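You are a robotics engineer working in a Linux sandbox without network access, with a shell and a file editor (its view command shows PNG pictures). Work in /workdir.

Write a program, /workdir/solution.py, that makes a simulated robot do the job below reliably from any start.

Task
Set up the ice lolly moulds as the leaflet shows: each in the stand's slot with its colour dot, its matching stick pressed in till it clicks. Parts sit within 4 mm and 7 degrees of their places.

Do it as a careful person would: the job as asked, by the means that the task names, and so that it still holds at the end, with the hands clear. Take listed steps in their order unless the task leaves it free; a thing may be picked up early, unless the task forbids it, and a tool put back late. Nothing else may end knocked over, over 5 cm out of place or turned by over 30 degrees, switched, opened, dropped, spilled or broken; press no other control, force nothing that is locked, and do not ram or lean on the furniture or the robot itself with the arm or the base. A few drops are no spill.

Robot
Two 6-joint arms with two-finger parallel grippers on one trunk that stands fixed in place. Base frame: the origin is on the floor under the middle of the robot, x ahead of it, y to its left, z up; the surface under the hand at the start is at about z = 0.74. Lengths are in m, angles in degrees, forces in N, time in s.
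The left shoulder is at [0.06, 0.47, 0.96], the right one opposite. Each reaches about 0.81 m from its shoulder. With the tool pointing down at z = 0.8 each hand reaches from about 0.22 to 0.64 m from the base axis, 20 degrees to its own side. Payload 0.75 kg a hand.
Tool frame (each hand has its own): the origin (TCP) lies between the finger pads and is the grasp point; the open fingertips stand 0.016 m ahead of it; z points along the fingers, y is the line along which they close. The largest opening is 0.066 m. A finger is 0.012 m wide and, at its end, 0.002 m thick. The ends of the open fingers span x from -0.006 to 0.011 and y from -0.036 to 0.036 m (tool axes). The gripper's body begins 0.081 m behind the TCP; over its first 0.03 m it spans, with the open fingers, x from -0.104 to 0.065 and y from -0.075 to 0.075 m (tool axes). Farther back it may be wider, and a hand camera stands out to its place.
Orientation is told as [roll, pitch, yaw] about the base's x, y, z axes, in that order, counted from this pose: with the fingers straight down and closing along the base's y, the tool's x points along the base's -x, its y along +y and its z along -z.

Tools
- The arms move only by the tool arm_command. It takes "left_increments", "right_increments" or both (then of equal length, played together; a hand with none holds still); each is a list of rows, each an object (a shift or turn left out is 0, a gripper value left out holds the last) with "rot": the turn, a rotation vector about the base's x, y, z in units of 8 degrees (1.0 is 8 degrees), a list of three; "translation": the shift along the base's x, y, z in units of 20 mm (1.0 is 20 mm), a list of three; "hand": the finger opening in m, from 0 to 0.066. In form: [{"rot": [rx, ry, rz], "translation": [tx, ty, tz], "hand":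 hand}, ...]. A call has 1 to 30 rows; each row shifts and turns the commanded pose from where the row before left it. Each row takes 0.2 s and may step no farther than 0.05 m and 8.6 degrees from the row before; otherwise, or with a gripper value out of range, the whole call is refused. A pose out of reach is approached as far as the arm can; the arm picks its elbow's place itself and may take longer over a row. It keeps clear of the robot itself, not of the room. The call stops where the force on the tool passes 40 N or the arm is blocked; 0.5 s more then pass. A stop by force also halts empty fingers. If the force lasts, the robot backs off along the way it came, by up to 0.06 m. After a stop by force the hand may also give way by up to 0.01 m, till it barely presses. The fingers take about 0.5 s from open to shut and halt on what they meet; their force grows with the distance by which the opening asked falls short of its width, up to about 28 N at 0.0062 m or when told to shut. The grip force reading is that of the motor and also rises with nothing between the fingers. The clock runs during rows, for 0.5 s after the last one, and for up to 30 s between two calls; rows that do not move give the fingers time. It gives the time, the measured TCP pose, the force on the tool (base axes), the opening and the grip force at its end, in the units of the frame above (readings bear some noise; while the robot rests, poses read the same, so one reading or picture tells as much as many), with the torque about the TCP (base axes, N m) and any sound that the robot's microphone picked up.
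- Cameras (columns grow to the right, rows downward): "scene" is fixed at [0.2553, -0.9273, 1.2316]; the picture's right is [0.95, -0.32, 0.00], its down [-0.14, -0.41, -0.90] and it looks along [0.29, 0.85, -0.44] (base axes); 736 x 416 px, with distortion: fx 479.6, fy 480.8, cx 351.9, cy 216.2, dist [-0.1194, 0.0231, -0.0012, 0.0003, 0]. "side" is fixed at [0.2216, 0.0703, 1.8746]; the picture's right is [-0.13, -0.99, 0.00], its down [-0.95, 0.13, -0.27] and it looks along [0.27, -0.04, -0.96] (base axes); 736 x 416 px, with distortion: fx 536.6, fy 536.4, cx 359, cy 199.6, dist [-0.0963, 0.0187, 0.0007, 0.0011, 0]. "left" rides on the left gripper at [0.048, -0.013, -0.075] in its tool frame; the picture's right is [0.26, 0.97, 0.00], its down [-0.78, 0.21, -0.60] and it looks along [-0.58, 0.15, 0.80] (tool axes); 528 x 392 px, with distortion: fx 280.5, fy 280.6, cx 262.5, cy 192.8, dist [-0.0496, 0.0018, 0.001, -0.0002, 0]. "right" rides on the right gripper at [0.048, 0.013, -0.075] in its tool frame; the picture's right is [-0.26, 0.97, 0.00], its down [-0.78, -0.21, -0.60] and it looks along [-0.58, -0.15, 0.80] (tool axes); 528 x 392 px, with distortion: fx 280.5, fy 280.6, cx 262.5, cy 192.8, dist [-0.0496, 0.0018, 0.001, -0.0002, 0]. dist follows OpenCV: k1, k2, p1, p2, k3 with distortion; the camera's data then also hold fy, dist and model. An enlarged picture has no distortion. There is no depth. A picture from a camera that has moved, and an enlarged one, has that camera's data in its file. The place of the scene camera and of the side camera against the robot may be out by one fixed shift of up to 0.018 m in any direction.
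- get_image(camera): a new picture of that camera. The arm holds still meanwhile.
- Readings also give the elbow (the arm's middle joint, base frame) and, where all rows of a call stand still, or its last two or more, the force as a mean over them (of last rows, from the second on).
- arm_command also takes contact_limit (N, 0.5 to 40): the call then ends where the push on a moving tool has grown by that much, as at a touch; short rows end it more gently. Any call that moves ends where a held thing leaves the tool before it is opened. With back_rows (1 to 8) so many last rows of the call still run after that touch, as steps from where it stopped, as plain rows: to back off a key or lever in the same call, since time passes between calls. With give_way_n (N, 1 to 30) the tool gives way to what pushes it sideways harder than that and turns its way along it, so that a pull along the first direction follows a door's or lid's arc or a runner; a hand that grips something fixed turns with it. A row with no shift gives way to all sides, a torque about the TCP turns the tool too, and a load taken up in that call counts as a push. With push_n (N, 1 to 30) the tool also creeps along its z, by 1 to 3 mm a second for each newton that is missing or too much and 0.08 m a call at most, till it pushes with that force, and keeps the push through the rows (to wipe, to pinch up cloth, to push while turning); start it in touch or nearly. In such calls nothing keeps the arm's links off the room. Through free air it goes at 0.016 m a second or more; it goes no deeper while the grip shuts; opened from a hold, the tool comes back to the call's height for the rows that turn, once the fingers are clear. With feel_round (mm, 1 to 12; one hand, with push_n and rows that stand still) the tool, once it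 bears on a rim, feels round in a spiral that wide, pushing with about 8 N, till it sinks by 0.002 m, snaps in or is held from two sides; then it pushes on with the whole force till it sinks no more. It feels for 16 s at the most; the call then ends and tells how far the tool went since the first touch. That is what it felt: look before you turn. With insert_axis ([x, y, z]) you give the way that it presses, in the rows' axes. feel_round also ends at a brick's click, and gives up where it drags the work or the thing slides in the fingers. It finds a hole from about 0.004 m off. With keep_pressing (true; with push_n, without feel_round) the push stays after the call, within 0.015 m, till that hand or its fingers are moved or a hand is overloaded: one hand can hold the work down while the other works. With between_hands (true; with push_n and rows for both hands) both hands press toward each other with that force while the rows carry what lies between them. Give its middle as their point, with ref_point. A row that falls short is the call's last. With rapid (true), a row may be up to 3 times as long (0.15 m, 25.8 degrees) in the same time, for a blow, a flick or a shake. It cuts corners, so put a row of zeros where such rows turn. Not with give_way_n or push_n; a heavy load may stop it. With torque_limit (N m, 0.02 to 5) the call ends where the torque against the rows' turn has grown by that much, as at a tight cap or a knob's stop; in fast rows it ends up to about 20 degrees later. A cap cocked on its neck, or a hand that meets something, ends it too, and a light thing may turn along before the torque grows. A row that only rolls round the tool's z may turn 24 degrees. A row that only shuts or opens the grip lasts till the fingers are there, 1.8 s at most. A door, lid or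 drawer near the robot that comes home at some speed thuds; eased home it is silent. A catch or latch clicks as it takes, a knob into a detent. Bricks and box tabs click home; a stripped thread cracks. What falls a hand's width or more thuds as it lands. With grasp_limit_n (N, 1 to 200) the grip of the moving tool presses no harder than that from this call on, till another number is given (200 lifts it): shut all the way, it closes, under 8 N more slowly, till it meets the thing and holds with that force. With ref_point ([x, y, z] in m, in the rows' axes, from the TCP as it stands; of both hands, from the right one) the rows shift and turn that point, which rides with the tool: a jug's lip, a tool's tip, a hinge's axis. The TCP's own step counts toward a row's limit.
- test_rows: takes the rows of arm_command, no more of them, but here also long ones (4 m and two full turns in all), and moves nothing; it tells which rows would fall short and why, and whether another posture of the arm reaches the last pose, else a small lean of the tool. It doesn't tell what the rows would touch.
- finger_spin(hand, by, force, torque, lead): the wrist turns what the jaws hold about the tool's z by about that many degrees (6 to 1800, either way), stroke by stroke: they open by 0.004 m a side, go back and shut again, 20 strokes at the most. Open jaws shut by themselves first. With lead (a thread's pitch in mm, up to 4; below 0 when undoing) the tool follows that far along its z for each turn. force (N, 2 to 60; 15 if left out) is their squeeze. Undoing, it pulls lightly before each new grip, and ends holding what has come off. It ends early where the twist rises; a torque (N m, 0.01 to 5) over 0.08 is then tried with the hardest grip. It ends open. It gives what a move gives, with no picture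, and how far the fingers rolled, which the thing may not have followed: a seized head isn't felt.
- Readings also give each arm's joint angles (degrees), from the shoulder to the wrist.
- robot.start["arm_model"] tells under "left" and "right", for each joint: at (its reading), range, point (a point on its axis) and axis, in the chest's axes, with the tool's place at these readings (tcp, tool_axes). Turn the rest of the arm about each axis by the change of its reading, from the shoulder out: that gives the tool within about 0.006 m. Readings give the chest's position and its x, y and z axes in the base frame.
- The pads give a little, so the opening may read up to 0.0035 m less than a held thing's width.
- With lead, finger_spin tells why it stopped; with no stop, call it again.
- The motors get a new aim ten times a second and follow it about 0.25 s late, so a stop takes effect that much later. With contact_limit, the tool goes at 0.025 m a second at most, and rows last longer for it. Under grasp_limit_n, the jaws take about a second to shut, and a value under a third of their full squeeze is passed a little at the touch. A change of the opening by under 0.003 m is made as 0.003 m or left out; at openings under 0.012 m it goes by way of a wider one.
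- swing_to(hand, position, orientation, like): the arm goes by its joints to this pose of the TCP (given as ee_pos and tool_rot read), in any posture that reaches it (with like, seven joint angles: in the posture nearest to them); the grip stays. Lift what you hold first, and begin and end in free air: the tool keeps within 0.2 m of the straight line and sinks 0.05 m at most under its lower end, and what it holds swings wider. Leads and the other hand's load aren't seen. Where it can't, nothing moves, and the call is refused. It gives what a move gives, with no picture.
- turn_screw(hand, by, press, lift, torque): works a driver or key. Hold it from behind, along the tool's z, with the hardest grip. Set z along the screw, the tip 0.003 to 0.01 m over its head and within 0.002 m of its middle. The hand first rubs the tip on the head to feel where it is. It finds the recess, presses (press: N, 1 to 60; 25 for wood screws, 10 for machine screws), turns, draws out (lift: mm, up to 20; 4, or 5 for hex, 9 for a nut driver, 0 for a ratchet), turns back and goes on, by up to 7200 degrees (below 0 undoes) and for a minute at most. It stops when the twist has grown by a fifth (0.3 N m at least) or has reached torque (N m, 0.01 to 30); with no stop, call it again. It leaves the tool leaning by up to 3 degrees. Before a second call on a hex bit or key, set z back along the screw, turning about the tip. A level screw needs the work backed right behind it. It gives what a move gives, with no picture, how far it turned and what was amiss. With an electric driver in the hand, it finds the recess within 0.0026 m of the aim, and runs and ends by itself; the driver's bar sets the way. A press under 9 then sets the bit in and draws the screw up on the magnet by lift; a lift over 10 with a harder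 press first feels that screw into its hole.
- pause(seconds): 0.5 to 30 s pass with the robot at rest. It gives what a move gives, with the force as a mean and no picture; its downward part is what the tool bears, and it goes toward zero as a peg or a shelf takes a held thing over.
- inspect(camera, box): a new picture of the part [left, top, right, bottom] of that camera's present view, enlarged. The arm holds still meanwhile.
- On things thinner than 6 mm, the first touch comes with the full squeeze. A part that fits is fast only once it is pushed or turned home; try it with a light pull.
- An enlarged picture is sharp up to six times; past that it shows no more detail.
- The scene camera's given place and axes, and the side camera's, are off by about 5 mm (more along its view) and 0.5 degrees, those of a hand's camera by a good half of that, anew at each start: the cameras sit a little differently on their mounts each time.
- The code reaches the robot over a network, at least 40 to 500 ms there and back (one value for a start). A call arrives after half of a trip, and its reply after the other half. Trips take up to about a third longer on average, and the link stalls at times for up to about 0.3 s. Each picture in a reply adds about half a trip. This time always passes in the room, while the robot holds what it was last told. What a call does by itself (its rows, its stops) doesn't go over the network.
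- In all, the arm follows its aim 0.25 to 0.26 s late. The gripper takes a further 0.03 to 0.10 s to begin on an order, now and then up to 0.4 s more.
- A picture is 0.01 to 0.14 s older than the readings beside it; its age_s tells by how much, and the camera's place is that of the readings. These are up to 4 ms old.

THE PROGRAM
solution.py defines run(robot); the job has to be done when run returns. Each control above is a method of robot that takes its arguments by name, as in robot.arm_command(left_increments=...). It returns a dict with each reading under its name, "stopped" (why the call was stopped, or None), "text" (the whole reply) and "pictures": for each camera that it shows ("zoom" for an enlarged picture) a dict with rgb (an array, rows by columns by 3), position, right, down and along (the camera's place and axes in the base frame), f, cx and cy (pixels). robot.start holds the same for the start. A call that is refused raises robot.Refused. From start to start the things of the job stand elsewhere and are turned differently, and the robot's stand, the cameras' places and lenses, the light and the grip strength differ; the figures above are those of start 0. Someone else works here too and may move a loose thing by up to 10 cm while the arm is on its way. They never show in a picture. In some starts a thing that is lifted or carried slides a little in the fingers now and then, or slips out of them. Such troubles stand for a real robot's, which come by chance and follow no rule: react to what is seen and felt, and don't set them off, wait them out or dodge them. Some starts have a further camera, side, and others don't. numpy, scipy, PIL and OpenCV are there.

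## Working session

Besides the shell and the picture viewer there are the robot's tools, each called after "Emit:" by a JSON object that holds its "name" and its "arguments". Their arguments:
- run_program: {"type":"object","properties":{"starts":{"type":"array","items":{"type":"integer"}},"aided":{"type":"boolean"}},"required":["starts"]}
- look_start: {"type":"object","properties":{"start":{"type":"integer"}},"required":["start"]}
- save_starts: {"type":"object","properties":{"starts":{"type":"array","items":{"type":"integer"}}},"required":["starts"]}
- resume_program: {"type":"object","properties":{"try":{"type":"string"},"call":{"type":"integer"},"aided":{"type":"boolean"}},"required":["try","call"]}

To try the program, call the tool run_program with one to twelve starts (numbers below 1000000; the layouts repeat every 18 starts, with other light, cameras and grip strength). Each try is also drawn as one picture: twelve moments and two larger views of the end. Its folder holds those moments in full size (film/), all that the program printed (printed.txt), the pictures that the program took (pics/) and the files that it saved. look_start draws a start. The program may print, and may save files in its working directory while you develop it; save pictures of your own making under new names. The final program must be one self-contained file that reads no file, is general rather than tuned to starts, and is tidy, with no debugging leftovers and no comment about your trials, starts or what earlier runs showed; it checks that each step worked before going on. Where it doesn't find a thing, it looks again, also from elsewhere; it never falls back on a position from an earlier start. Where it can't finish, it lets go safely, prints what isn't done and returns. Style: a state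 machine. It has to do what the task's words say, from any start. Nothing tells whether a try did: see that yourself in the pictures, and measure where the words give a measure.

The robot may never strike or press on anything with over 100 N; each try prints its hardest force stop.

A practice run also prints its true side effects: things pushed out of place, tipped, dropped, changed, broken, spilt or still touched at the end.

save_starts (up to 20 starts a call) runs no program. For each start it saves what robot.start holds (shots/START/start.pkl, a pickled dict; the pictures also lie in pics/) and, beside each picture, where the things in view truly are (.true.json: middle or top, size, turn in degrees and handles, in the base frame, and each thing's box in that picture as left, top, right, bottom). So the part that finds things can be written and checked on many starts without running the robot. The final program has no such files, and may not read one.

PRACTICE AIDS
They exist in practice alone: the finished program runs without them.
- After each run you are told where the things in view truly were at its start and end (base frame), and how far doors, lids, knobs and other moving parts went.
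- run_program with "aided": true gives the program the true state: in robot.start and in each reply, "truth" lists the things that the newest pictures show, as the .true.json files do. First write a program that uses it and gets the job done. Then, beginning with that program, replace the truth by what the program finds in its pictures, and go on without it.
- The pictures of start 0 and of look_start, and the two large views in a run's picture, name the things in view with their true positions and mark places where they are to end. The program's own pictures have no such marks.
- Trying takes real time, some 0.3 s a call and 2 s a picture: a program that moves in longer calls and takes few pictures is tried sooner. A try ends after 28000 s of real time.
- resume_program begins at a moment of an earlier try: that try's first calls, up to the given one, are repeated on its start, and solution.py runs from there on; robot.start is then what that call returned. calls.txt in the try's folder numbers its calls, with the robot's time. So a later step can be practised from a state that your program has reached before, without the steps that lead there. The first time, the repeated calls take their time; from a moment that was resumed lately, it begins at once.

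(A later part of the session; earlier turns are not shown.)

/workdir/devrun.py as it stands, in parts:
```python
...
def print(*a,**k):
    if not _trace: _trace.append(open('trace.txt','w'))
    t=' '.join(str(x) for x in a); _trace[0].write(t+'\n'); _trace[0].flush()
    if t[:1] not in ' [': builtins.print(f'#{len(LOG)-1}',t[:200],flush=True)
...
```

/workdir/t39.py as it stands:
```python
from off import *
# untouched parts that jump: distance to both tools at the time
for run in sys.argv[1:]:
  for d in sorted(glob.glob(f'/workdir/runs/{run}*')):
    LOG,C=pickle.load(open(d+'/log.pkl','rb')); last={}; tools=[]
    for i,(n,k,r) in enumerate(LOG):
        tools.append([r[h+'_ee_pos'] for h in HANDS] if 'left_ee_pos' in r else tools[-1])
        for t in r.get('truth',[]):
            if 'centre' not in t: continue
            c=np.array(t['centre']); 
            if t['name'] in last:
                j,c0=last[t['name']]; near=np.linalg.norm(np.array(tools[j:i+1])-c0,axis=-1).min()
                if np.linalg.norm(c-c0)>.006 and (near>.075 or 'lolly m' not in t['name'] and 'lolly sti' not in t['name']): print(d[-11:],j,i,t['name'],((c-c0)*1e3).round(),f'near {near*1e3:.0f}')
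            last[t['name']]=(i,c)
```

```bash
cd /workdir; python t39.py 037 038; cat > ctx.py <<'E'
import sys,glob,re
# trace lines between two call numbers
d=glob.glob(f'/workdir/runs/{sys.argv[1]}*')[0]; lo,hi=map(int,sys.argv[2:4]); cur=0
for l in open(d+'/trace.txt'):
    m=re.match(r'\[(\d+) ',l)
    if m: cur=int(m.group(1))
    if lo<=cur<=hi: print(l.rstrip()[:170])
E
python ctx.py 037_start212 238 252; python ctx.py 037_start212 445 475; python ctx.py 037_start213 405 460; python ctx.py 037_start210 276 320
```

```text
[239 536s] choose after orange mould [471, -24, 785] 0 -89 true [472, -26, 784] 0 91
[239 538s] approach green stick right blade c13.2 g2.8 w10 l105 wl22 gap1 [679, -231, 761] 109 141 true [678, -235, 760] 109 -39
     recognised #242 ok s0.96 n233 L314 fits2 [-0.7 -0.6  0.9  0.1  0.5  0. ] [-0.74]
[243 549s] grasp green stick right blade c13.1 g2.8 w10 l105 wl22 gap2 [678, -232, 762] 109 142 true [678, -235, 760] 109 -39
     still_there #244 ok s0.96 n197 L231 fits1 [-0.1  0.1  0.   0.3  0.1  0. ]
     ! 250 None stopped in row 6 (right hand): the held thing left the tool; the commanded pose is now the measured one
green stick, grasp: stopped in row 6 (right hand): the held thing left the tool; the commanded pose is now the measured one
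[250 559s] recover right o0.0 l105 F[-10.7, -3.1, -1.2] [679, -233, 827] 109 89 true [678, -191, 767] 115 52
[251 560s] choose after green stick None true [678, -191, 767] 115 52
[251 560s] search
     study green stick [ 679. -188.  768.] True [677, -188, 768] 115 52 true [678, -191, 767] 115 52 # 288
[446 930s] choose after red stick [468, 184, 817] 1 -90 true [469, 182, 817] 0 -89
[446 931s] approach blue stick left blade c14.0 g3.0 w9 l95 wl38 gap16 [596, 12, 760] 109 46 true [596, 9, 760] 109 -137
     recognised #448 ok s0.93 n199 L283 fits2 [-0.9  0.2  0.8 -0.3 -0.8  0. ] [-0.36]
[449 936s] grasp blue stick left blade c13.8 g3.0 w9 l100 wl37 gap21 [596, 12, 761] 109 43 true [596, 9, 760] 109 -137
     still_there #450 ok s0.96 n200 L237 fits1 [-0.1  0.2 -0.2 -0.3 -0.3  0. ]
[456 944s] carry left o9.7 l100 F[0.0, 0.4, -4.6] [595, 12, 821] 109 -24 true [596, 9, 821] 108 -133
     seen_in_hand #457 ok s0.75 n193 L208 fits23 [-0.2 -0.   0.4  1.7 -0.9 -0.7]
[457 947s] set_down left o9.7 l101 F[0.0, 0.4, -4.6] [595, 12, 821] 109 -24 true [596, 9, 821] 108 -133
     seen_in_hand #460 ok s0.69 n198 L208 fits23 [  0.3  -0.2  -0.9 -37.8   1.5  -6.8]
blue stick, set_down: it has shifted in the fingers
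[460 962s] recover left o9.7 l100 F[1.3, -0.4, 3.7] [369, 142, 791] 108 -52 true [371, 141, 791] 108 130
[461 966s] carry left o9.7 l100 F[0.1, 1.1, 2.1] [368, 142, 789] 108 -52 true [370, 141, 789] 108 130
     seen_in_hand #462 ok s0.93 n240 L198 fits1 [ 0.1 -0.1 -0.2 -1.5  0.2 -0.3]
[462 967s] set_down left o9.7 l100 F[0.1, 1.1, 2.1] [368, 143, 790] 108 -50 true [370, 141, 789] 108 130
     seen_in_hand #464 ok s0.92 n255 L204 fits1 [ 0.1 -0.  -0.3 -0.5  0.4 -0.1]
[467 978s] choose after blue stick [370, -139, 760] 109 1 true [368, -139, 760] 109 -176
[467 979s] approach blue stick right blade c1.0 g0.0 w11 l110 wl1 gap30 [370, -139, 760] 109 1 true [368, -139, 760] 109 -176
     recognised #470 ok s0.96 n249 L341 fits3 [-1.8  0.7  0.5  1.3  0.2  4.5] [-0.58]
[471 988s] grasp blue stick right blade c1.0 g0.0 w11 l110 wl2 gap30 [368, -138, 760] 109 9 true [368, -139, 760] 109 -176
     still_there #472 ok s0.93 n203 L209 fits1 [ 0.2  0.5  0.5 -0.   0.2 -0.3]
[407 813s] press left o20.5 l10 F[2.4, -1.0, 2.8] [481, 80, 818] 0 -92 true [476, 81, 818] 0 88
     ! 408 snap None
        408 press true rel [ 0.   0.  -0.5] tilt 0/0 est rel [ 0.   0.2 -0.4] F[3.4, -2.6, 8.3]
[408 815s] release left o20.5 l10 F[3.4, -2.6, 8.3] [481, 80, 816] 0 -92 true [476, 81, 817] 0 88
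[411 820s] verify
     stand_seen #413 ok s0.00 n104 L0 fits1 [ 0.1 -0.1 -0.7  0.  -0.  -0.1]
     seen_in_slot #413 ok s0.88 n139 L204 fits1 [-0.2  0.1  0.2 -0.5 -0.2  0. ]
[413 822s] choose after yellow stick [482, 79, 816] 0 -92 true [476, 81, 817] 0 88
[413 825s] approach purple stick right handle c7.0 g1.0 w22 l45 wl11 gap4 [524, -350, 771] 55 -88 true [523, -351, 770] 55 -177
     recognised #416 NO s0.39 n54 L153 fits1  []
purple stick, approach: it does not lie as expected
[416 833s] recover
[420 837s] choose after purple stick None true [523, -351, 770] 55 -177
[420 837s] search
     study purple stick [ 524. -350.  771.] True [527, -352, 771] 55 2 true [523, -351, 770] 55 -177 # 456
[456 900s] choose after purple stick [527, -352, 771] 55 2 true [523, -351, 770] 55 -177
[456 903s] approach purple stick right handle c8.9 g1.0 w10 l55 wl8 gap3 [527, -352, 771] 55 2 true [523, -351, 770] 55 -177
     recognised #459 ok s0.94 n127 L187 fits2 [ 1.  -0.2  0.4  0.4 -0.   0.3] [-0.81]
[460 921s] grasp purple stick right handle c9.3 g1.0 w10 l55 wl8 gap3 [528, -352, 771] 55 2 true [523, -351, 770] 55 -177
     still_there #461 ok s0.93 n114 L163 fits1 [-0.1  0.4 -0.3  0.3  0.4 -0.4]
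[276 640s] choose after orange mould [369, 71, 754] 87 -92 true [365, 65, 754] 87 89
[276 642s] approach orange mould right top c1.3 g0.0 w46 l45 wl42 gap17 [369, 71, 754] 87 -92 true [365, 65, 754] 87 89
     recognised #279 NO s0.74 n147 L281 fits1  []
orange mould, approach: it does not lie as expected
[279 650s] recover
[280 651s] choose after orange mould None true [365, 65, 754] 87 89
[280 651s] search
     study orange mould [370.  70. 751.] True [369, 71, 753] 89 -97 true [365, 65, 754] 87 89 # 317
[317 727s] choose after orange mould [369, 71, 753] 89 -97 true [365, 65, 754] 87 89
[317 729s] approach orange mould right top c1.3 g0.0 w46 l45 wl44 gap15 [369, 71, 753] 89 -97 true [365, 65, 754] 87 89
     recognised #320 ok s0.90 n169 L313 fits2 [ 1.3 -1.1 -0.1 -2.   0.7 -0.3] [0.02]Traceback (most recent call last):
  File "/workdir/t39.py", line 7, in <module>
    tools.append([r[h+'_ee_pos'] for h in HANDS] if 'left_ee_pos' in r else tools[-1])
                                                                            ~~~~~^^^^
IndexError: list index out of range
```

Emit:
{"name": "run_program", "arguments": {"starts": [216,217,218,219,220,221,222,223], "aided": true}}

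```text
start 216: the program ran to its end; ended at 1112 s after 629 calls; force stops 0; side effects: none; picture: runs/039_start216/film.png
truly, at the start (base frame, m): lolly stand middle [0.493, -0.052, 0.762], turned -91.0 degrees; red lolly mould middle [0.463, 0.357, 0.785], turned -90.0 degrees; orange lolly mould middle [0.474, 0.241, 0.785], turned -135.0 degrees; yellow lolly mould middle [0.549, 0.421, 0.777], turned -172.0 degrees; green lolly mould middle [0.701, 0.262, 0.754], turned 180.0 degrees; blue lolly mould middle [0.29, 0.108, 0.777], turned 174.0 degrees; purple lolly mould middle [0.565, 0.305, 0.785], turned 1.0 degrees; red lolly stick middle [0.398, -0.21, 0.76], turned -54.0 degrees; orange lolly stick middle [0.679, -0.333, 0.759], turned 162.0 degrees; yellow lolly stick middle [0.44, -0.354, 0.768], turned 1.0 degrees; green lolly stick middle [0.681, -0.425, 0.759], turned -148.0 degrees; blue lolly stick middle [0.398, -0.445, 0.759], turned 22.0 degrees; purple lolly stick middle [0.58, -0.202, 0.76], turned 37.0 degrees; square white board middle [0.545, 0.25, 0.744], turned -90.0 degrees
truly, at the end (base frame, m): lolly stand middle [0.495, -0.051, 0.762], turned -91.0 degrees; red lolly mould middle [0.497, 0.027, 0.784], turned -91.0 degrees; orange lolly mould middle [0.492, -0.181, 0.784], turned -91.0 degrees; yellow lolly mould middle [0.495, -0.076, 0.784], turned 89.0 degrees; green lolly mould middle [0.497, 0.078, 0.784], turned 89.0 degrees; blue lolly mould middle [0.494, -0.026, 0.784], turned -91.0 degrees; purple lolly mould middle [0.493, -0.13, 0.784], turned -91.0 degrees; red lolly stick middle [0.497, 0.027, 0.817], turned -91.0 degrees; orange lolly stick middle [0.492, -0.181, 0.817], turned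 89.0 degrees; yellow lolly stick middle [0.495, -0.076, 0.817], turned -91.0 degrees; green lolly stick middle [0.497, 0.078, 0.817], turned -91.0 degrees; blue lolly stick middle [0.494, -0.026, 0.817], turned -91.0 degrees; purple lolly stick middle [0.493, -0.13, 0.817], turned -92.0 degrees; grey drainer middle [0.539, -0.353, 0.771], turned -91.0 degrees; white cake box right side middle [0.368, 0.599, 0.741], turned to -0.0 degrees (shut 90.0, open 0.0); white cake box right front ear middle [0.261, 0.599, 0.741], turned to -0.0 degrees (shut 90.0, open 0.0)
truly, parts that move: white cake box right lid wing turns from 90 (shut) to 0 (open) degrees: 0 at the start, 0 to 0 on the way, 0 at the end; white cake box right back ear turns from 90 (shut) to 0 (open) degrees: 0 at the start, 0 to 0 on the way, 0 at the end; white cake box right side turns from 90 (shut) to 0 (open) degrees: -0 at the start, -0 to -0 on the way, -0 at the end; white cake box right front ear turns from 90 (shut) to 0 (open) degrees: -0 at the start, -0 to -0 on the way, -0 at the end
#629 All six moulds and sticks are in place.
#629 END 1488s gm 1/0 rm 1/0 bm 2/0 ym 1/0 pm 1/0 om 1/0 gs 1/0 rs 1/0 bs 2/0 ys 1/0 ps 1/0 os 1/0

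start 217: the program ran to its end; ended at 923 s after 550 calls; force stops 0; side effects: none; picture: runs/039_start217/film.png
truly, at the start (base frame, m): lolly stand middle [0.482, 0.05, 0.762], turned -92.0 degrees; red lolly mould middle [0.579, 0.437, 0.785], turned -39.0 degrees; orange lolly mould middle [0.447, 0.343, 0.785], turned 60.0 degrees; yellow lolly mould middle [0.596, 0.264, 0.785], turned -24.0 degrees; green lolly mould middle [0.628, 0.544, 0.777], turned -109.0 degrees; blue lolly mould middle [0.373, 0.202, 0.777], turned -138.0 degrees; purple lolly mould middle [0.744, 0.35, 0.777], turned 133.0 degrees; red lolly stick middle [0.422, -0.175, 0.768], turned 83.0 degrees; orange lolly stick middle [0.386, -0.267, 0.759], turned 14.0 degrees; yellow lolly stick middle [0.668, -0.257, 0.759], turned 149.0 degrees; green lolly stick middle [0.628, -0.377, 0.76], turned -97.0 degrees; blue lolly stick middle [0.499, -0.396, 0.768], turned -86.0 degrees; purple lolly stick middle [0.604, -0.117, 0.764], turned 34.0 degrees; grey drainer middle [0.526, -0.251, 0.771], turned -88.0 degrees; square white board middle [0.533, 0.352, 0.744], turned -87.0 degrees
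truly, at the end (base frame, m): lolly stand middle [0.481, 0.05, 0.762], turned -92.0 degrees; red lolly mould middle [0.485, 0.127, 0.784], turned -92.0 degrees; orange lolly mould middle [0.477, -0.079, 0.784], turned 88.0 degrees; yellow lolly mould middle [0.481, 0.024, 0.784], turned -92.0 degrees; green lolly mould middle [0.486, 0.18, 0.784], turned -92.0 degrees; blue lolly mould middle [0.483, 0.075, 0.784], turned 89.0 degrees; purple lolly mould middle [0.479, -0.029, 0.784], turned 88.0 degrees; red lolly stick middle [0.485, 0.127, 0.817], turned -93.0 degrees; orange lolly stick middle [0.477, -0.079, 0.817], turned -92.0 degrees; yellow lolly stick middle [0.481, 0.024, 0.817], turned 88.0 degrees; green lolly stick middle [0.486, 0.18, 0.817], turned -92.0 degrees; blue lolly stick middle [0.483, 0.075, 0.817], turned 89.0 degrees; purple lolly stick middle [0.479, -0.029, 0.817], turned -93.0 degrees; folded orange t-shirt middle [0.505, -0.525, 0.771], turned -89.0 degrees; folded grey t-shirt middle [0.515, -0.521, 0.75], turned -91.0 degrees; square white board middle [0.533, 0.352, 0.744], turned -87.0 degrees
truly, parts that move: white cake box right side turns from 90 (shut) to 0 (open) degrees: -0 at the start, -0 to -0 on the way, -0 at the end; white cake box right front ear turns from 90 (shut) to 0 (open) degrees: -0 at the start, -0 to -0 on the way, -0 at the end; white cake box right lid wing turns from 90 (shut) to 0 (open) degrees: 0 at the start, 0 to 0 on the way, 0 at the end; white cake box right back ear turns from 90 (shut) to 0 (open) degrees: 0 at the start, 0 to 0 on the way, 0 at the end
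#550 All six moulds and sticks are in place.
#550 END 1321s gm 0/0 rm 2/0 bm 1/0 ym 1/0 pm 1/0 om 1/0 gs 1/0 rs 2/0 bs 2/0 ys 1/0 ps 1/0 os 1/0

start 218: the program ran to its end; ended at 983 s after 561 calls; force stops 0; side effects: none; picture: runs/039_start218/film.png
truly, at the start (base frame, m): lolly stand middle [0.495, 0.05, 0.762], turned -90.0 degrees; red lolly mould middle [0.514, 0.304, 0.785], turned 66.0 degrees; orange lolly mould middle [0.307, 0.369, 0.777], turned -68.0 degrees; yellow lolly mould middle [0.596, 0.325, 0.785], turned 51.0 degrees; green lolly mould middle [0.635, 0.406, 0.785], turned 151.0 degrees; blue lolly mould middle [0.567, 0.547, 0.777], turned 99.0 degrees; purple lolly mould middle [0.568, 0.203, 0.777], turned -4.0 degrees; red lolly stick middle [0.688, -0.285, 0.76], turned -75.0 degrees; orange lolly stick middle [0.407, -0.284, 0.76], turned 139.0 degrees; yellow lolly stick middle [0.664, -0.383, 0.759], turned 169.0 degrees; green lolly stick middle [0.414, -0.196, 0.759], turned 0.0 degrees; blue lolly stick middle [0.628, -0.111, 0.759], turned -49.0 degrees; purple lolly stick middle [0.538, -0.389, 0.76], turned 171.0 degrees; grey drainer middle [0.542, -0.252, 0.771], turned -94.0 degrees; folded orange t-shirt middle [0.485, -0.523, 0.771], turned -92.0 degrees; folded grey t-shirt middle [0.495, -0.523, 0.75], turned -95.0 degrees
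truly, at the end (base frame, m): lolly stand middle [0.495, 0.05, 0.762], turned -90.0 degrees; red lolly mould middle [0.496, 0.127, 0.784], turned -90.0 degrees; orange lolly mould middle [0.495, -0.08, 0.784], turned -89.0 degrees; yellow lolly mould middle [0.495, 0.024, 0.784], turned -90.0 degrees; green lolly mould middle [0.496, 0.181, 0.784], turned 90.0 degrees; blue lolly mould middle [0.495, 0.076, 0.784], turned -90.0 degrees; purple lolly mould middle [0.495, -0.028, 0.784], turned -91.0 degrees; red lolly stick middle [0.496, 0.127, 0.817], turned 91.0 degrees; orange lolly stick middle [0.495, -0.08, 0.817], turned -89.0 degrees; yellow lolly stick middle [0.495, 0.024, 0.817], turned -91.0 degrees; green lolly stick middle [0.496, 0.181, 0.817], turned -89.0 degrees; blue lolly stick middle [0.495, 0.076, 0.817], turned -89.0 degrees; purple lolly stick middle [0.495, -0.028, 0.817], turned 88.0 degrees; folded orange t-shirt middle [0.485, -0.523, 0.771], turned -92.0 degrees; folded grey t-shirt middle [0.495, -0.523, 0.75], turned -95.0 degrees; square white board middle [0.545, 0.35, 0.744], turned -90.0 degrees
truly, parts that move: white cake box right side turns from 90 (shut) to 0 (open) degrees: -0 at the start, -0 to -0 on the way, -0 at the end; white cake box right front ear turns from 90 (shut) to 0 (open) degrees: -0 at the start, -0 to -0 on the way, -0 at the end; white cake box right lid wing turns from 90 (shut) to 0 (open) degrees: 0 at the start, 0 to 0 on the way, 0 at the end; white cake box right back ear turns from 90 (shut) to 0 (open) degrees: 0 at the start, 0 to 0 on the way, 0 at the end
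#561 All six moulds and sticks are in place.
#561 END 1378s gm 1/0 rm 1/0 bm 0/0 ym 0/0 pm 0/0 om 0/0 gs 1/0 rs 1/0 bs 0/0 ys 0/0 ps 0/0 os 0/0

start 219: the program ran to its end; ended at 1099 s after 606 calls; force stops 0; side effects: none; picture: runs/039_start219/film.png
truly, at the start (base frame, m): lolly stand middle [0.495, 0.05, 0.762], turned -90.0 degrees; red lolly mould middle [0.438, 0.535, 0.777], turned 100.0 degrees; orange lolly mould middle [0.371, 0.342, 0.754], turned -162.0 degrees; yellow lolly mould middle [0.623, 0.359, 0.785], turned 107.0 degrees; green lolly mould middle [0.576, 0.211, 0.777], turned 105.0 degrees; blue lolly mould middle [0.688, 0.5, 0.777], turned -170.0 degrees; purple lolly mould middle [0.382, 0.259, 0.754], turned 172.0 degrees; red lolly stick middle [0.439, -0.188, 0.768], turned -110.0 degrees; orange lolly stick middle [0.438, -0.389, 0.758], turned 91.0 degrees; yellow lolly stick middle [0.578, -0.048, 0.767], turned -3.0 degrees; green lolly stick middle [0.652, -0.276, 0.768], turned -149.0 degrees; blue lolly stick middle [0.459, -0.258, 0.768], turned 31.0 degrees; purple lolly stick middle [0.521, -0.358, 0.803], turned -29.0 degrees; square white board middle [0.545, 0.35, 0.744], turned -90.0 degrees; grey drainer middle [0.545, -0.25, 0.771], turned -90.0 degrees
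truly, at the end (base frame, m): lolly stand middle [0.496, 0.051, 0.762], turned -90.0 degrees; red lolly mould middle [0.497, 0.128, 0.784], turned 90.0 degrees; orange lolly mould middle [0.497, -0.078, 0.784], turned 90.0 degrees; yellow lolly mould middle [0.496, 0.025, 0.784], turned 91.0 degrees; green lolly mould middle [0.496, 0.182, 0.784], turned 90.0 degrees; blue lolly mould middle [0.497, 0.076, 0.784], turned 90.0 degrees; purple lolly mould middle [0.496, -0.027, 0.784], turned 90.0 degrees; red lolly stick middle [0.497, 0.128, 0.817], turned 89.0 degrees; orange lolly stick middle [0.497, -0.078, 0.817], turned 90.0 degrees; yellow lolly stick middle [0.496, 0.025, 0.817], turned -88.0 degrees; green lolly stick middle [0.496, 0.182, 0.817], turned 90.0 degrees; blue lolly stick middle [0.497, 0.076, 0.817], turned -89.0 degrees; purple lolly stick middle [0.496, -0.027, 0.817], turned 90.0 degrees; folded orange t-shirt middle [0.505, -0.524, 0.771], turned -89.0 degrees; folded grey t-shirt middle [0.515, -0.52, 0.75], turned -91.0 degrees; square white board middle [0.545, 0.35, 0.744], turned -90.0 degrees
truly, parts that move: white cake box right side turns from 90 (shut) to 0 (open) degrees: -0 at the start, -0 to -0 on the way, -0 at the end; white cake box right front ear turns from 90 (shut) to 0 (open) degrees: -0 at the start, -0 to -0 on the way, -0 at the end; white cake box right back ear turns from 90 (shut) to 0 (open) degrees: 0 at the start, 0 to 0 on the way, 0 at the end; white cake box right lid wing turns from 90 (shut) to 0 (open) degrees: 0 at the start, 0 to 0 on the way, 0 at the end
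#606 All six moulds and sticks are in place.
#606 END 1537s gm 1/0 rm 1/0 bm 1/0 ym 0/0 pm 0/0 om 1/0 gs 1/0 rs 1/0 bs 1/0 ys 0/0 ps 0/0 os 1/0

start 220: the program ran to its end; ended at 1537 s after 791 calls; force stops 0; side effects: none; picture: runs/039_start220/film.png
truly, at the start (base frame, m): lolly stand middle [0.495, -0.05, 0.762], turned -90.0 degrees; red lolly mould middle [0.689, 0.254, 0.754], turned -27.0 degrees; orange lolly mould middle [0.593, 0.41, 0.777], turned 156.0 degrees; yellow lolly mould middle [0.555, 0.176, 0.785], turned -144.0 degrees; green lolly mould middle [0.545, 0.416, 0.762], turned -20.0 degrees; blue lolly mould middle [0.368, 0.158, 0.754], turned -159.0 degrees; purple lolly mould middle [0.372, 0.327, 0.754], turned -39.0 degrees; red lolly stick middle [0.399, -0.175, 0.76], turned -61.0 degrees; orange lolly stick middle [0.614, -0.128, 0.76], turned -9.0 degrees; yellow lolly stick middle [0.402, -0.273, 0.76], turned 127.0 degrees; green lolly stick middle [0.465, -0.503, 0.76], turned 155.0 degrees; blue lolly stick middle [0.618, -0.395, 0.768], turned -165.0 degrees; purple lolly stick middle [0.674, -0.339, 0.759], turned -165.0 degrees; square white board middle [0.529, 0.247, 0.744], turned -91.0 degrees; grey drainer middle [0.545, -0.35, 0.771], turned -90.0 degrees
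truly, at the end (base frame, m): lolly stand middle [0.495, -0.05, 0.762], turned -90.0 degrees; red lolly mould middle [0.495, 0.029, 0.784], turned 90.0 degrees; orange lolly mould middle [0.495, -0.18, 0.784], turned 91.0 degrees; yellow lolly mould middle [0.496, -0.076, 0.784], turned -92.0 degrees; green lolly mould middle [0.496, 0.08, 0.784], turned -90.0 degrees; blue lolly mould middle [0.495, -0.023, 0.784], turned 90.0 degrees; purple lolly mould middle [0.495, -0.128, 0.784], turned 90.0 degrees; red lolly stick middle [0.495, 0.029, 0.817], turned -89.0 degrees; orange lolly stick middle [0.495, -0.18, 0.817], turned -90.0 degrees; yellow lolly stick middle [0.496, -0.076, 0.817], turned -91.0 degrees; green lolly stick middle [0.496, 0.08, 0.817], turned -89.0 degrees; blue lolly stick middle [0.495, -0.023, 0.817], turned -90.0 degrees; purple lolly stick middle [0.495, -0.128, 0.817], turned -90.0 degrees; grey drainer middle [0.545, -0.35, 0.771], turned -90.0 degrees; white cake box right side middle [0.368, 0.599, 0.741], turned to -0.0 degrees (shut 90.0, open 0.0); white cake box right back ear middle [0.474, 0.6, 0.741], turned to 0.0 degrees (shut 90.0, open 0.0)
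truly, parts that move: white cake box right lid wing turns from 90 (shut) to 0 (open) degrees: 0 at the start, 0 to 0 on the way, 0 at the end; white cake box right side turns from 90 (shut) to 0 (open) degrees: -0 at the start, -0 to -0 on the way, -0 at the end; white cake box right back ear turns from 90 (shut) to 0 (open) degrees: 0 at the start, 0 to 0 on the way, 0 at the end; white cake box lid turns from 90 (shut) to 0 (open) degrees: 0 at the start, 0 to 0 on the way, 0 at the end; white cake box right front ear turns from 90 (shut) to 0 (open) degrees: -0 at the start, -0 to -0 on the way, -0 at the end
#529 blue stick, search: it is not to be seen
#791 All six moulds and sticks are in place.
#791 END 1877s gm 1/0 rm 1/0 bm 1/0 ym 1/0 pm 0/0 om 0/0 gs 1/0 rs 1/0 bs 1/0 ys 1/0 ps 0/0 os 0/0

start 221: the program ran to its end; ended at 1041 s after 579 calls; force stops 0; side effects: none; picture: runs/039_start221/film.png
truly, at the start (base frame, m): lolly stand middle [0.456, -0.053, 0.762], turned -82.0 degrees; red lolly mould middle [0.58, 0.189, 0.785], turned 25.0 degrees; orange lolly mould middle [0.618, 0.103, 0.777], turned -73.0 degrees; yellow lolly mould middle [0.452, 0.173, 0.785], turned 93.0 degrees; green lolly mould middle [0.33, 0.158, 0.777], turned -126.0 degrees; blue lolly mould middle [0.312, 0.304, 0.777], turned -148.0 degrees; purple lolly mould middle [0.446, 0.446, 0.777], turned 72.0 degrees; red lolly stick middle [0.687, -0.335, 0.76], turned -70.0 degrees; orange lolly stick middle [0.555, -0.028, 0.76], turned 37.0 degrees; yellow lolly stick middle [0.44, -0.496, 0.76], turned 140.0 degrees; green lolly stick middle [0.402, -0.356, 0.76], turned -158.0 degrees; blue lolly stick middle [0.498, -0.362, 0.804],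 turned -91.0 degrees; purple lolly stick middle [0.677, -0.466, 0.76], turned 19.0 degrees; grey drainer middle [0.546, -0.363, 0.771], turned -91.0 degrees
truly, at the end (base frame, m): lolly stand middle [0.457, -0.053, 0.762], turned -82.0 degrees; red lolly mould middle [0.447, 0.024, 0.784], turned -82.0 degrees; orange lolly mould middle [0.476, -0.182, 0.784], turned -82.0 degrees; yellow lolly mould middle [0.461, -0.078, 0.784], turned 98.0 degrees; green lolly mould middle [0.44, 0.075, 0.784], turned -82.0 degrees; blue lolly mould middle [0.454, -0.028, 0.784], turned -82.0 degrees; purple lolly mould middle [0.468, -0.13, 0.784], turned 99.0 degrees; red lolly stick middle [0.447, 0.024, 0.817], turned -82.0 degrees; orange lolly stick middle [0.476, -0.182, 0.817], turned 98.0 degrees; yellow lolly stick middle [0.461, -0.078, 0.817], turned -82.0 degrees; green lolly stick middle [0.44, 0.075, 0.817], turned -82.0 degrees; blue lolly stick middle [0.454, -0.028, 0.817], turned -82.0 degrees; purple lolly stick middle [0.468, -0.13, 0.817], turned 99.0 degrees; grey drainer middle [0.541, -0.362, 0.771], turned -92.0 degrees; white cake box right side middle [0.368, 0.599, 0.741], turned to -0.0 degrees (shut 90.0, open 0.0); white cake box right front ear middle [0.261, 0.599, 0.741], turned to -0.0 degrees (shut 90.0, open 0.0)
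truly, parts that move: white cake box right lid wing turns from 90 (shut) to 0 (open) degrees: 0 at the start, 0 to 0 on the way, 0 at the end; white cake box right back ear turns from 90 (shut) to 0 (open) degrees: 0 at the start, 0 to 0 on the way, 0 at the end; white cake box right side turns from 90 (shut) to 0 (open) degrees: -0 at the start, -0 to -0 on the way, -0 at the end; white cake box right front ear turns from 90 (shut) to 0 (open) degrees: -0 at the start, -0 to -0 on the way, -0 at the end
#579 All six moulds and sticks are in place.
#579 END 1406s gm 1/0 rm 1/0 bm 1/0 ym 1/0 pm 0/0 om 1/0 gs 1/0 rs 1/0 bs 1/0 ys 1/0 ps 1/0 os 1/0

start 222: the program ran to its end; ended at 1106 s after 560 calls; force stops 0; side effects: none; picture: runs/039_start222/film.png
truly, at the start (base frame, m): lolly stand middle [0.486, 0.054, 0.762], turned -90.0 degrees; red lolly mould middle [0.477, 0.371, 0.785], turned -45.0 degrees; orange lolly mould middle [0.419, 0.51, 0.777], turned 112.0 degrees; yellow lolly mould middle [0.457, 0.296, 0.785], turned 115.0 degrees; green lolly mould middle [0.689, 0.483, 0.754], turned 53.0 degrees; blue lolly mould middle [0.748, 0.407, 0.777], turned -39.0 degrees; purple lolly mould middle [0.534, 0.264, 0.785], turned -122.0 degrees; red lolly stick middle [0.577, -0.039, 0.76], turned 158.0 degrees; orange lolly stick middle [0.402, -0.303, 0.76], turned -135.0 degrees; yellow lolly stick middle [0.558, -0.399, 0.76], turned -25.0 degrees; green lolly stick middle [0.383, -0.112, 0.76], turned 157.0 degrees; blue lolly stick middle [0.441, -0.195, 0.768], turned 4.0 degrees; purple lolly stick middle [0.638, -0.336, 0.768], turned -124.0 degrees; grey drainer middle [0.535, -0.246, 0.771], turned -90.0 degrees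; square white board middle [0.545, 0.35, 0.744], turned -90.0 degrees
truly, at the end (base frame, m): lolly stand middle [0.485, 0.054, 0.762], turned -90.0 degrees; red lolly mould middle [0.486, 0.132, 0.784], turned -90.0 degrees; orange lolly mould middle [0.485, -0.077, 0.784], turned 89.0 degrees; yellow lolly mould middle [0.485, 0.027, 0.784], turned 90.0 degrees; green lolly mould middle [0.485, 0.183, 0.784], turned 90.0 degrees; blue lolly mould middle [0.486, 0.08, 0.784], turned -91.0 degrees; purple lolly mould middle [0.485, -0.025, 0.784], turned 90.0 degrees; red lolly stick middle [0.486, 0.132, 0.817], turned 90.0 degrees; orange lolly stick middle [0.485, -0.077, 0.817], turned 89.0 degrees; yellow lolly stick middle [0.485, 0.027, 0.817], turned -90.0 degrees; green lolly stick middle [0.485, 0.183, 0.817], turned -90.0 degrees; blue lolly stick middle [0.486, 0.08, 0.817], turned -90.0 degrees; purple lolly stick middle [0.485, -0.025, 0.817], turned 89.0 degrees; folded orange t-shirt middle [0.505, -0.525, 0.771], turned -89.0 degrees; folded grey t-shirt middle [0.515, -0.521, 0.75], turned -91.0 degrees; square white board middle [0.545, 0.35, 0.744], turned -90.0 degrees
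truly, parts that move: white cake box right side turns from 90 (shut) to 0 (open) degrees: -0 at the start, -0 to -0 on the way, -0 at the end; white cake box right front ear turns from 90 (shut) to 0 (open) degrees: -0 at the start, -0 to -0 on the way, -0 at the end; white cake box right lid wing turns from 90 (shut) to 0 (open) degrees: 0 at the start, 0 to 0 on the way, 0 at the end; white cake box right back ear turns from 90 (shut) to 0 (open) degrees: 0 at the start, 0 to 0 on the way, 0 at the end
#560 All six moulds and sticks are in place.
#560 END 1444s gm 1/0 rm 1/0 bm 1/0 ym 1/0 pm 1/0 om 1/0 gs 1/0 rs 1/0 bs 1/0 ys 1/0 ps 1/0 os 1/0

start 223: the program ran to its end; ended at 1095 s after 651 calls; force stops 0; side effects: none; picture: runs/039_start223/film.png
truly, at the start (base frame, m): lolly stand middle [0.494, 0.046, 0.762], turned -88.0 degrees; red lolly mould middle [0.615, 0.585, 0.777], turned -120.0 degrees; orange lolly mould middle [0.606, 0.342, 0.785], turned -124.0 degrees; yellow lolly mould middle [0.38, 0.459, 0.777], turned -48.0 degrees; green lolly mould middle [0.646, 0.511, 0.754], turned 83.0 degrees; blue lolly mould middle [0.55, 0.254, 0.785], turned 96.0 degrees; purple lolly mould middle [0.386, 0.28, 0.754], turned 0.0 degrees; red lolly stick middle [0.638, -0.294, 0.768], turned -121.0 degrees; orange lolly stick middle [0.421, -0.19, 0.76], turned 174.0 degrees; yellow lolly stick middle [0.421, -0.302, 0.76], turned 163.0 degrees; green lolly stick middle [0.595, -0.096, 0.759], turned -80.0 degrees; blue lolly stick middle [0.558, -0.383, 0.764], turned -158.0 degrees; purple lolly stick middle [0.578, 0.032, 0.76], turned 151.0 degrees; square white board middle [0.545, 0.35, 0.744], turned -90.0 degrees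; grey drainer middle [0.545, -0.25, 0.771], turned -90.0 degrees
truly, at the end (base frame, m): lolly stand middle [0.492, 0.046, 0.762], turned -88.0 degrees; red lolly mould middle [0.49, 0.123, 0.784], turned 92.0 degrees; orange lolly mould middle [0.498, -0.084, 0.784], turned -87.0 degrees; yellow lolly mould middle [0.493, 0.019, 0.784], turned 92.0 degrees; green lolly mould middle [0.487, 0.175, 0.784], turned -88.0 degrees; blue lolly mould middle [0.492, 0.071, 0.784], turned 92.0 degrees; purple lolly mould middle [0.496, -0.031, 0.784], turned 92.0 degrees; red lolly stick middle [0.49, 0.123, 0.817], turned 92.0 degrees; orange lolly stick middle [0.498, -0.084, 0.817], turned 92.0 degrees; yellow lolly stick middle [0.493, 0.019, 0.817], turned -88.0 degrees; green lolly stick middle [0.487, 0.175, 0.817], turned -87.0 degrees; blue lolly stick middle [0.492, 0.071, 0.817], turned -87.0 degrees; purple lolly stick middle [0.496, -0.031, 0.817], turned -88.0 degrees; folded orange t-shirt middle [0.505, -0.524, 0.771], turned -89.0 degrees; folded grey t-shirt middle [0.515, -0.52, 0.75], turned -91.0 degrees; square white board middle [0.545, 0.35, 0.744], turned -90.0 degrees
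truly, parts that move: white cake box right side turns from 90 (shut) to 0 (open) degrees: -0 at the start, -0 to -0 on the way, -0 at the end; white cake box right front ear turns from 90 (shut) to 0 (open) degrees: -0 at the start, -0 to -0 on the way, -0 at the end; white cake box right lid wing turns from 90 (shut) to 0 (open) degrees: 0 at the start, 0 to 0 on the way, 0 at the end; white cake box right back ear turns from 90 (shut) to 0 (open) degrees: 0 at the start, 0 to 0 on the way, 0 at the end; white cake box lid turns from 90 (shut) to 0 (open) degrees: 0 at the start, 0 to 0 on the way, 0 at the end
#651 All six moulds and sticks are in place.
#651 END 1500s gm 1/0 rm 1/0 bm 1/0 ym 1/0 pm 2/0 om 1/0 gs 1/0 rs 1/0 bs 1/0 ys 1/0 ps 2/0 os 2/0
```

```bash
cd /workdir; python t39.py 039; df -h . | tail -1
```

```text
/dev/vda        252G   37G   46G  45% /
```

```bash
cd /workdir; ls -d runs/039* | wc -l; diff <(cat parts/*.py) lib.py && echo lib current; grep -n "blue stick\|errands" runs/039_start220/trace.txt | cut -c1-190 | head -30; cat parts/65_finding.py
```

```text
8
lib current
2:   errands [] stand [503, -49, 784] 0 -90 drainer [552, -348, 802] 0 0
5:     study blue stick [ 628. -395.  766.] True [626, -397, 766] 71 81 true [618, -395, 768] 109 -165 # 80
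6:[80 301s] choose after blue stick [626, -397, 766] 71 81 true [618, -395, 768] 109 -165
278:[468 1223s] approach blue stick right handle c24.1 g2.2 w22 l85 wl27 gap5 [626, -397, 766] 71 81 true [618, -395, 768] 109 -165
280:[472 1240s] grasp blue stick right handle c20.8 g5.4 w24 l95 wl25 gap2 [631, -387, 766] 71 87 true [618, -395, 768] 109 -165
286:[486 1288s] choose after blue stick None true [352, -80, 760] 109 -129
288:     study blue stick [361. -79. 758.] False None true [352, -80, 760] 109 -129 # 523
289:     study blue stick [ 552. -348.  762.] False None true [352, -80, 760] 109 -129 # 529
290:blue stick, search: it is not to be seen
292:[530 1379s] choose after blue stick None true [352, -80, 760] 109 -129
294:     study blue stick [361. -79. 758.] True [361, -79, 759] 109 51 true [352, -80, 760] 109 -129 # 567
295:[567 1447s] choose after blue stick [361, -79, 759] 109 51 true [352, -80, 760] 109 -129
296:[567 1447s] approach blue stick left blade c3.7 g0.6 w11 l125 wl17 gap30 [361, -79, 759] 109 51 true [352, -80, 760] 109 -129
298:[571 1457s] grasp blue stick left blade c3.6 g0.6 w11 l125 wl17 gap30 [360, -79, 760] 109 50 true [352, -80, 760] 109 -129
326:[613 1540s] choose after blue stick [503, -19, 815] 2 -91 true [495, -23, 817] 0 -90


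# ---------------------------------------------------------------- finding things

CELL = 0.002
GRID = np.stack(np.meshgrid(np.arange(0.16, 0.90, CELL), np.arange(-0.72, 0.76, CELL), indexing="ij"), -1)
DRAINER_TOP = TABLE + 0.062
DRAINER_HOLES = np.array([(x, y) for x in (-0.0475, 0.0475) for y in (-0.072, 0, 0.072)])


def overhead(shot, image, height):
    """The image as seen on the level grid at that height, and where it can be trusted."""
    points = np.dstack([GRID, np.full(GRID.shape[:2], height)])
    pixels, steep = shot.project(points), unit(shot.T[:3, 3] - points)[..., 2] > 0.55
    return sample(image.astype(np.float32), pixels), shot.shows(points) & steep & (
        sample(grown(shot.blind, 2).astype(np.float32), pixels) < 0.5)


def pooled(layers):
    """Mean of (values, trusted) layers; 0 where none is trusted."""
    return sum(values * trusted for values, trusted in layers) / np.maximum(sum(trusted for _, trusted in layers), 1)


def best_placing(score, points, weights, yaws, allowed):
    """The level pose at which the weighted points collect the most from the score grid: (sum, place, yaw)."""
    score, best = score.astype(np.float32), (-np.inf, None, None)
    size = int(np.linalg.norm(points, axis=1).max() / CELL) + 2
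    for yaw in yaws:
        kernel = np.zeros((2 * size + 1,) * 2, np.float32)
        cells = np.round(points @ about(2, yaw)[:2, :2].T / CELL).astype(int) + size
        np.add.at(kernel, tuple(cells.T), weights)
        sums = np.where(allowed, cv2.filter2D(score, -1, kernel, borderType=cv2.BORDER_CONSTANT), -np.inf)
        cell = np.unravel_index(sums.argmax(), sums.shape)
        best = max(best, (sums[cell], GRID[cell], yaw), key=lambda found: found[0])
    return best


def find_drainer(shots):
    """Pose of the drainer's top from its six holes."""
    radius = np.linalg.norm(np.mgrid[-7:8, -7:8], axis=0) * CELL
    hole, around = [(mask / mask.sum()).astype(np.float32)
                    for mask in (radius < 0.0058, np.abs(radius - 0.011) < 0.0022)]
    layers = []
    for shot in shots:
        light, trusted = overhead(shot, np.log(shot.rgb.mean(2) + 0.03), DRAINER_TOP)
        palest = np.where(np.abs(shot.hue - 220) < 40, 0.38, shot.wood_saturation - 0.17)
        grey = overhead(shot, shot.saturation < palest, DRAINER_TOP)[0] * trusted
        level = cv2.filter2D(light, -1, around)
        rough = np.sqrt(np.maximum(cv2.filter2D(light ** 2, -1, around) - level ** 2, 0))
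        contrast = level - cv2.filter2D(light, -1, hole)
        plain = cv2.filter2D(grey, -1, around)
        layers.append((np.clip(contrast - 3 * rough, 0, 1) ** 0.5 * (plain > 0.85), plain > 0.85))
    score, everywhere = pooled(layers), np.ones(GRID.shape[:2], bool)
    _, _, yaw = best_placing(cv2.dilate(score, np.ones((2, 2))), DRAINER_HOLES, 1, range(-90, 90, 3), everywhere)
    total, place, yaw = best_placing(score, DRAINER_HOLES, 1, np.arange(yaw - 3, yaw + 3.1, 0.5), everywhere)
    return pose(about(2, yaw), (*place, DRAINER_TOP)) if total > 1.2 else None


def find_leaflet(shots, stand):
    """Pose of the middle of the leaflet's foot: the long edge behind the stand where wood gives way to paper."""
    paper = pooled([overhead(shot, 1 - 2 * ramp(shot.saturation, shot.wood_saturation - 0.14, 0.1), TABLE)
                    for shot in shots])
    points = np.stack(np.meshgrid(np.arange(-0.012, 0.013, 0.004), np.arange(-0.24, 0.241, 0.004)), -1).reshape(-1, 2)
    points = points[np.abs(points[:, 0]) > 0.001]
    weights = np.where((points[:, 0] > 0) & (np.abs(points[:, 1]) < 0.21), 1, -1) / len(points)
    behind = (GRID[..., 0] > stand[0, 3] + 0.09) & (np.abs(GRID[..., 1] - stand[1, 3]) < 0.25)
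    total, place, yaw = best_placing(paper, points, weights, np.arange(-15, 16, 1.5), behind)
    return pose(about(2, yaw), (*place, TABLE)) if total > 0.4 else None


def find_heaps(shots):
    """Boxes round big coloured things such as folded clothes."""
    def vivid(shot):
        return (shot.saturation > shot.wood_saturation + 0.17) | (
            (np.abs(wrapped(shot.hue - 30)) > 30) & (shot.saturation > 0.35))

    mask = pooled([overhead(shot, vivid(shot), TABLE + 0.04) for shot in shots]) > 0.5
    mask = ~grown(~grown(mask, 2), 20)
    heaps = []
    for contour in cv2.findContours(grown(mask, 18).astype(np.uint8), cv2.RETR_EXTERNAL, cv2.CHAIN_APPROX_NONE)[0]:
        centre, size, yaw = cv2.minAreaRect((GRID[contour[:, 0, 1], contour[:, 0, 0]] / MM).astype(np.float32))
        foot = pose(about(2, yaw), (*np.array(centre) * MM, TABLE))
        heaps.append(box(foot, (0, 0, 21), (*np.array(size) / 2 + 4, 21)))
    return heaps


def box_corners(T, half):
    return apply(T, np.array(list(itertools.product((-1, 1), repeat=3))) * half)


def cover_for(shot, world, colour):
    """Where a part of that colour could lie hidden: behind fingers, other parts, the stand or the drainer."""
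    tops = world.drainer_boxes()[:3] + [box(world.stand, (0, 0, -2), (164, 42, 2))]
    return hiding(shot, colour) | shot.silhouette([box_corners(*top) for top in tops])


def rest_prior(kind, T, loose=1):
    """How far a part at rest may be from this pose."""
    if kind == "mould":
        return belief((25, 25, 5), (1.5 * loose, 1.5 * loose, 25))
    return belief((25, 25, 6), (6 * loose, 8 * loose, 25), about(2, heading(T[:, 2])))


USUAL_TURNS = [(kind, about(2, yaw) @ R) for kind in RESTS for R in RESTS[kind].values()
               for yaw in range(0, 180 if abs(R[2, 2]) > 0.99 else 360, 15)]
ODD_TURNS = [(kind, about(2, yaw) @ about(1, tilt) @ about(2, roll)) for kind in RESTS for yaw in range(0, 360, 20)
             for tilt in (20, 45, 65, 90, 115, 140) for roll in range(0, 180, 45)]


def sifted(shot, world, colour):
    """A copy of the shot in which the leaflet's drawings and cloth of that colour are not taken for parts."""
    alike = np.zeros_like(shot.alike)
    if world.leaflet is not None:
        alike |= shot.silhouette([box_corners(*box(world.leaflet @ pose(about(1, 27)), (0, 0, 150), (0, 210, 130)))])
    for heap in world.heaps:
        cloth = shot.silhouette([box_corners(*heap)])
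        alike |= cloth & (7 * shot.tint(colour)[cloth].sum() > (cloth & ~shot.blind).sum())
    return shot.allowing_for(alike)


def patches_of(shots, colour, each=3):
    """Patches of that colour that could be a loose part, the plainest few for each place: (shot, pixel)."""
    found = []
    for shot in shots:
        _, _, stats, centres = cv2.connectedComponentsWithStats(grown(shot.own(colour) > 0.5, 1).astype(np.uint8))
        for pixels, centre in zip(stats[1:, 4], centres[1:]):
            place = shot.on_level(centre, TABLE + 0.025)
            area = pixels * (shot.local(place)[2] / shot.focal[0] / MM) ** 2
            if 200 < area < 40000 and pixels > 60 and 0.1 < place[0] < 0.88 and abs(place[1]) < 0.75:
                found.append((pixels * in_sight(shot, place + circle(0.04)).mean() ** 6, place, shot, centre))
    chosen = []
    for patch in sorted(found, key=lambda patch: -patch[0]):
        if sum(np.linalg.norm(patch[1] - other[1]) < 0.04 for other in chosen) < each:
            chosen.append(patch)
    return [patch[2:] for patch in chosen]


def floors_at(shot, pixel, world):
    """Heights of the surfaces on which a part seen at that pixel could lie."""
    floors = [TABLE + 0.003]
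    moulds = [part_boxes("mould", part.T)[0] for part in world.parts.values() if part.seated and part.kind == "mould"]
    for T, half in world.drainer_boxes()[:1] + world.heaps + [world.stand_box(), BENCH_TOP] + moulds:
        top = T[2, 3] + half[2]
        if (np.abs(apply(inverse(T), shot.on_level(pixel[None], top + 0.02)))[0, :2] < half[:2] + 0.01).all():
            floors.append(top)
    return np.unique(np.round(floors, 3))


def guesses_at(shot, pixel, proof, floor, turns, count):
    """For each kind, the poses on that floor whose outlines best fit the colour round the pixel: (kind, pose)."""
    per_metre = shot.focal[0] / shot.local(shot.on_level(pixel, floor + 0.025))[2]
    zoom, half, slack = min(1.0, 400 / per_metre), 30, 18
    warp = np.array([[zoom, 0, half + slack - zoom * pixel[0]], [0, zoom, half + slack - zoom * pixel[1]]])
    window = cv2.warpAffine(cv2.GaussianBlur(proof, (0, 0), 0.4 / zoom), warp, (2 * (half + slack) + 1,) * 2,
                            borderValue=-0.05)
    found = []
    for kind, R in turns:
        height = floor + (0.002 if kind == "stick" and R[2, 2] > 0.99 else -lowest(kind, pose(R)))
        T = pose(R, shot.on_level(pixel, height))
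        shape = draw(np.zeros((2 * half + 1,) * 2, np.uint8),
                     [(shot.project(apply(T, solid)) - pixel) * zoom + half for solid in SOLIDS[kind]])
        _, total, _, at = cv2.minMaxLoc(cv2.matchTemplate(window, shape.astype(np.float32), cv2.TM_CCORR))
        found.append((total, kind, pose(R, shot.on_level(pixel + (np.array(at) - slack) / zoom, height))))
    found.sort(key=lambda guess: -guess[0])
    return [(kind, T) for kind in RESTS
            for T in unlike([T for total, sort, T in found if sort == kind and total > 0][:12 * count], 99, 30)[:count]]


def like(T, reference):
    """T, or T after a half turn about its own axis, whichever is nearer to the reference."""
    return min(T @ HALF_TURN, key=lambda option: apart(option, reference)[1])


def mismatch(T, reference):
    return apart(like(T, reference), reference)


def unlike(poses, distance, angle):
    """The poses without those that are within this distance (mm) and angle (degrees) of an earlier one."""
    kept = []
    for T in poses:
        if all(np.greater(mismatch(T, other), (distance, angle)).any() for other in kept):
            kept.append(T)
    return kept


@dataclass
class Sighting:
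    kind: str
    T: np.ndarray
    gain: float = 0.0
    quality: float = 0.0


def likelihood(kind, T):
    """1 for a part that lies as parts usually do, less for any other attitude."""
    ups = np.array([R[2] for R in RESTS[kind].values()])
    cosine = (np.abs(ups[:, :2]) @ np.abs(T[2, :2]) + ups[:, 2] * T[2, 2]).max()
    return 1 - 0.25 * ramp(np.arccos(min(cosine, 1)) / DEG, 15, 15)


def weigh(views, colour, guess, loose):
    """Fit a resting part in every view (shot, cover) of it; pool the poses and see how much colour is explained."""
    slack, prior = np.diag([2.0] * 3 + [1.0] * 3) ** 2, rest_prior(guess.kind, guess.T, loose)
    information, pull, gain, quality = prior, np.zeros(6), 0.0, 0.0
    for shot, cover in views:
        fit = part_fit(shot, guess.kind, colour, guess.T, belief([4] * 3, [5] * 3) + prior, (6, 4, 3, 2), cover)
        gain += fit.gain
        if fit.score > 0.6:
            weight = fit.information @ np.linalg.inv(np.eye(6) + slack @ fit.information)
            information, pull = information + weight, pull + weight @ difference(fit.T, guess.T)
            quality = max(quality, fit.score * min(fit.length / 120, 1))
    T = nudged(guess.T, np.linalg.solve(information, pull))
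    return Sighting(guess.kind, T, likelihood(guess.kind, T) * gain / max(len(views), 1), quality)


def sightings(shots, world, colour, thorough=False):
    """The poses in which parts of that colour may be lying, judged by all the shots, the likeliest first."""
    shots = [sifted(shot, world, colour) for shot in shots]
    covers = {shot: cover_for(shot, world, colour) for shot in shots}
    turns, count, loose = (USUAL_TURNS + ODD_TURNS, 6, 3) if thorough else (USUAL_TURNS, 3, 1)
    guesses = []
    for shot, pixel in patches_of(shots, colour):
        proof = evidence(shot, colour, covers[shot])
        for floor in floors_at(shot, pixel, world):
            for kind, T in guesses_at(shot, pixel, proof, floor, turns, count):
                fit = part_fit(shot, kind, colour, T, rest_prior(kind, T, loose), (8, 5, 3, 2), covers[shot])
                if fit.score > 0.55 and all(kind != other.kind or np.greater(mismatch(fit.T, other.T), (8, 15)).any()
                                            for other in guesses):
                    guesses.append(Sighting(kind, fit.T))

    def views_of(T):
        showing = [shot for shot in shots if shot.shows(T[:3, 3], 0)]
        return [(shot, covers[shot]) for shot in sorted(showing, key=lambda s: apart(s.T, T)[0])[:5]]

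    for keep in (None, 8):
        guesses = sorted((weigh(views_of(guess.T), colour, guess, loose) for guess in guesses[:keep]),
                         key=lambda guess: -guess.gain * guess.quality)
        guesses = [guess for k, guess in enumerate(guesses) if guess.gain > 0 and guess.quality > 0.4 and sum(
            other.kind == guess.kind and apart(other.T, guess.T)[0] < 40 for other in guesses[:k]) < 2]
    return guesses


def find_pair(shots, world, colour):
    """The mould and the stick of that colour that together explain the most: {kind: pose}."""
    found = [guess for guess in sightings(shots, world, colour) if guess.quality > 0.65]
    pairs = [pair for pair in itertools.combinations(found, 2)
             if pair[0].kind != pair[1].kind and apart(pair[0].T, pair[1].T)[0] > 30]
    best = max(pairs, key=lambda pair: sum(guess.gain * guess.quality for guess in pair), default=found[:1])
    return {guess.kind: guess.T for guess in best}


def order_from(rows):
    """The order of the six colours from rows that each show a part of it."""
    seen = [(a[0], b[0]) for row in rows for a, b in zip(row, row[1:])]
    order = max(itertools.permutations(HUES), key=lambda order: sum(map(seen.count, zip(order, order[1:]))))
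    if not all(pair in seen for pair in zip(order, order[1:])):
        raise Setback("the stand's dots are not all to be seen")
    return order


def stand_from(row, order):
    """The pose of the stand from a row of its dots."""
    places, dots = np.array([place for _, place in row]), DOTS[[order.index(colour) for colour, _ in row]]
    R = about(2, heading(places[-1] - places[0]))
    return pose(R, places.mean(0) - R @ dots.mean(0))
```

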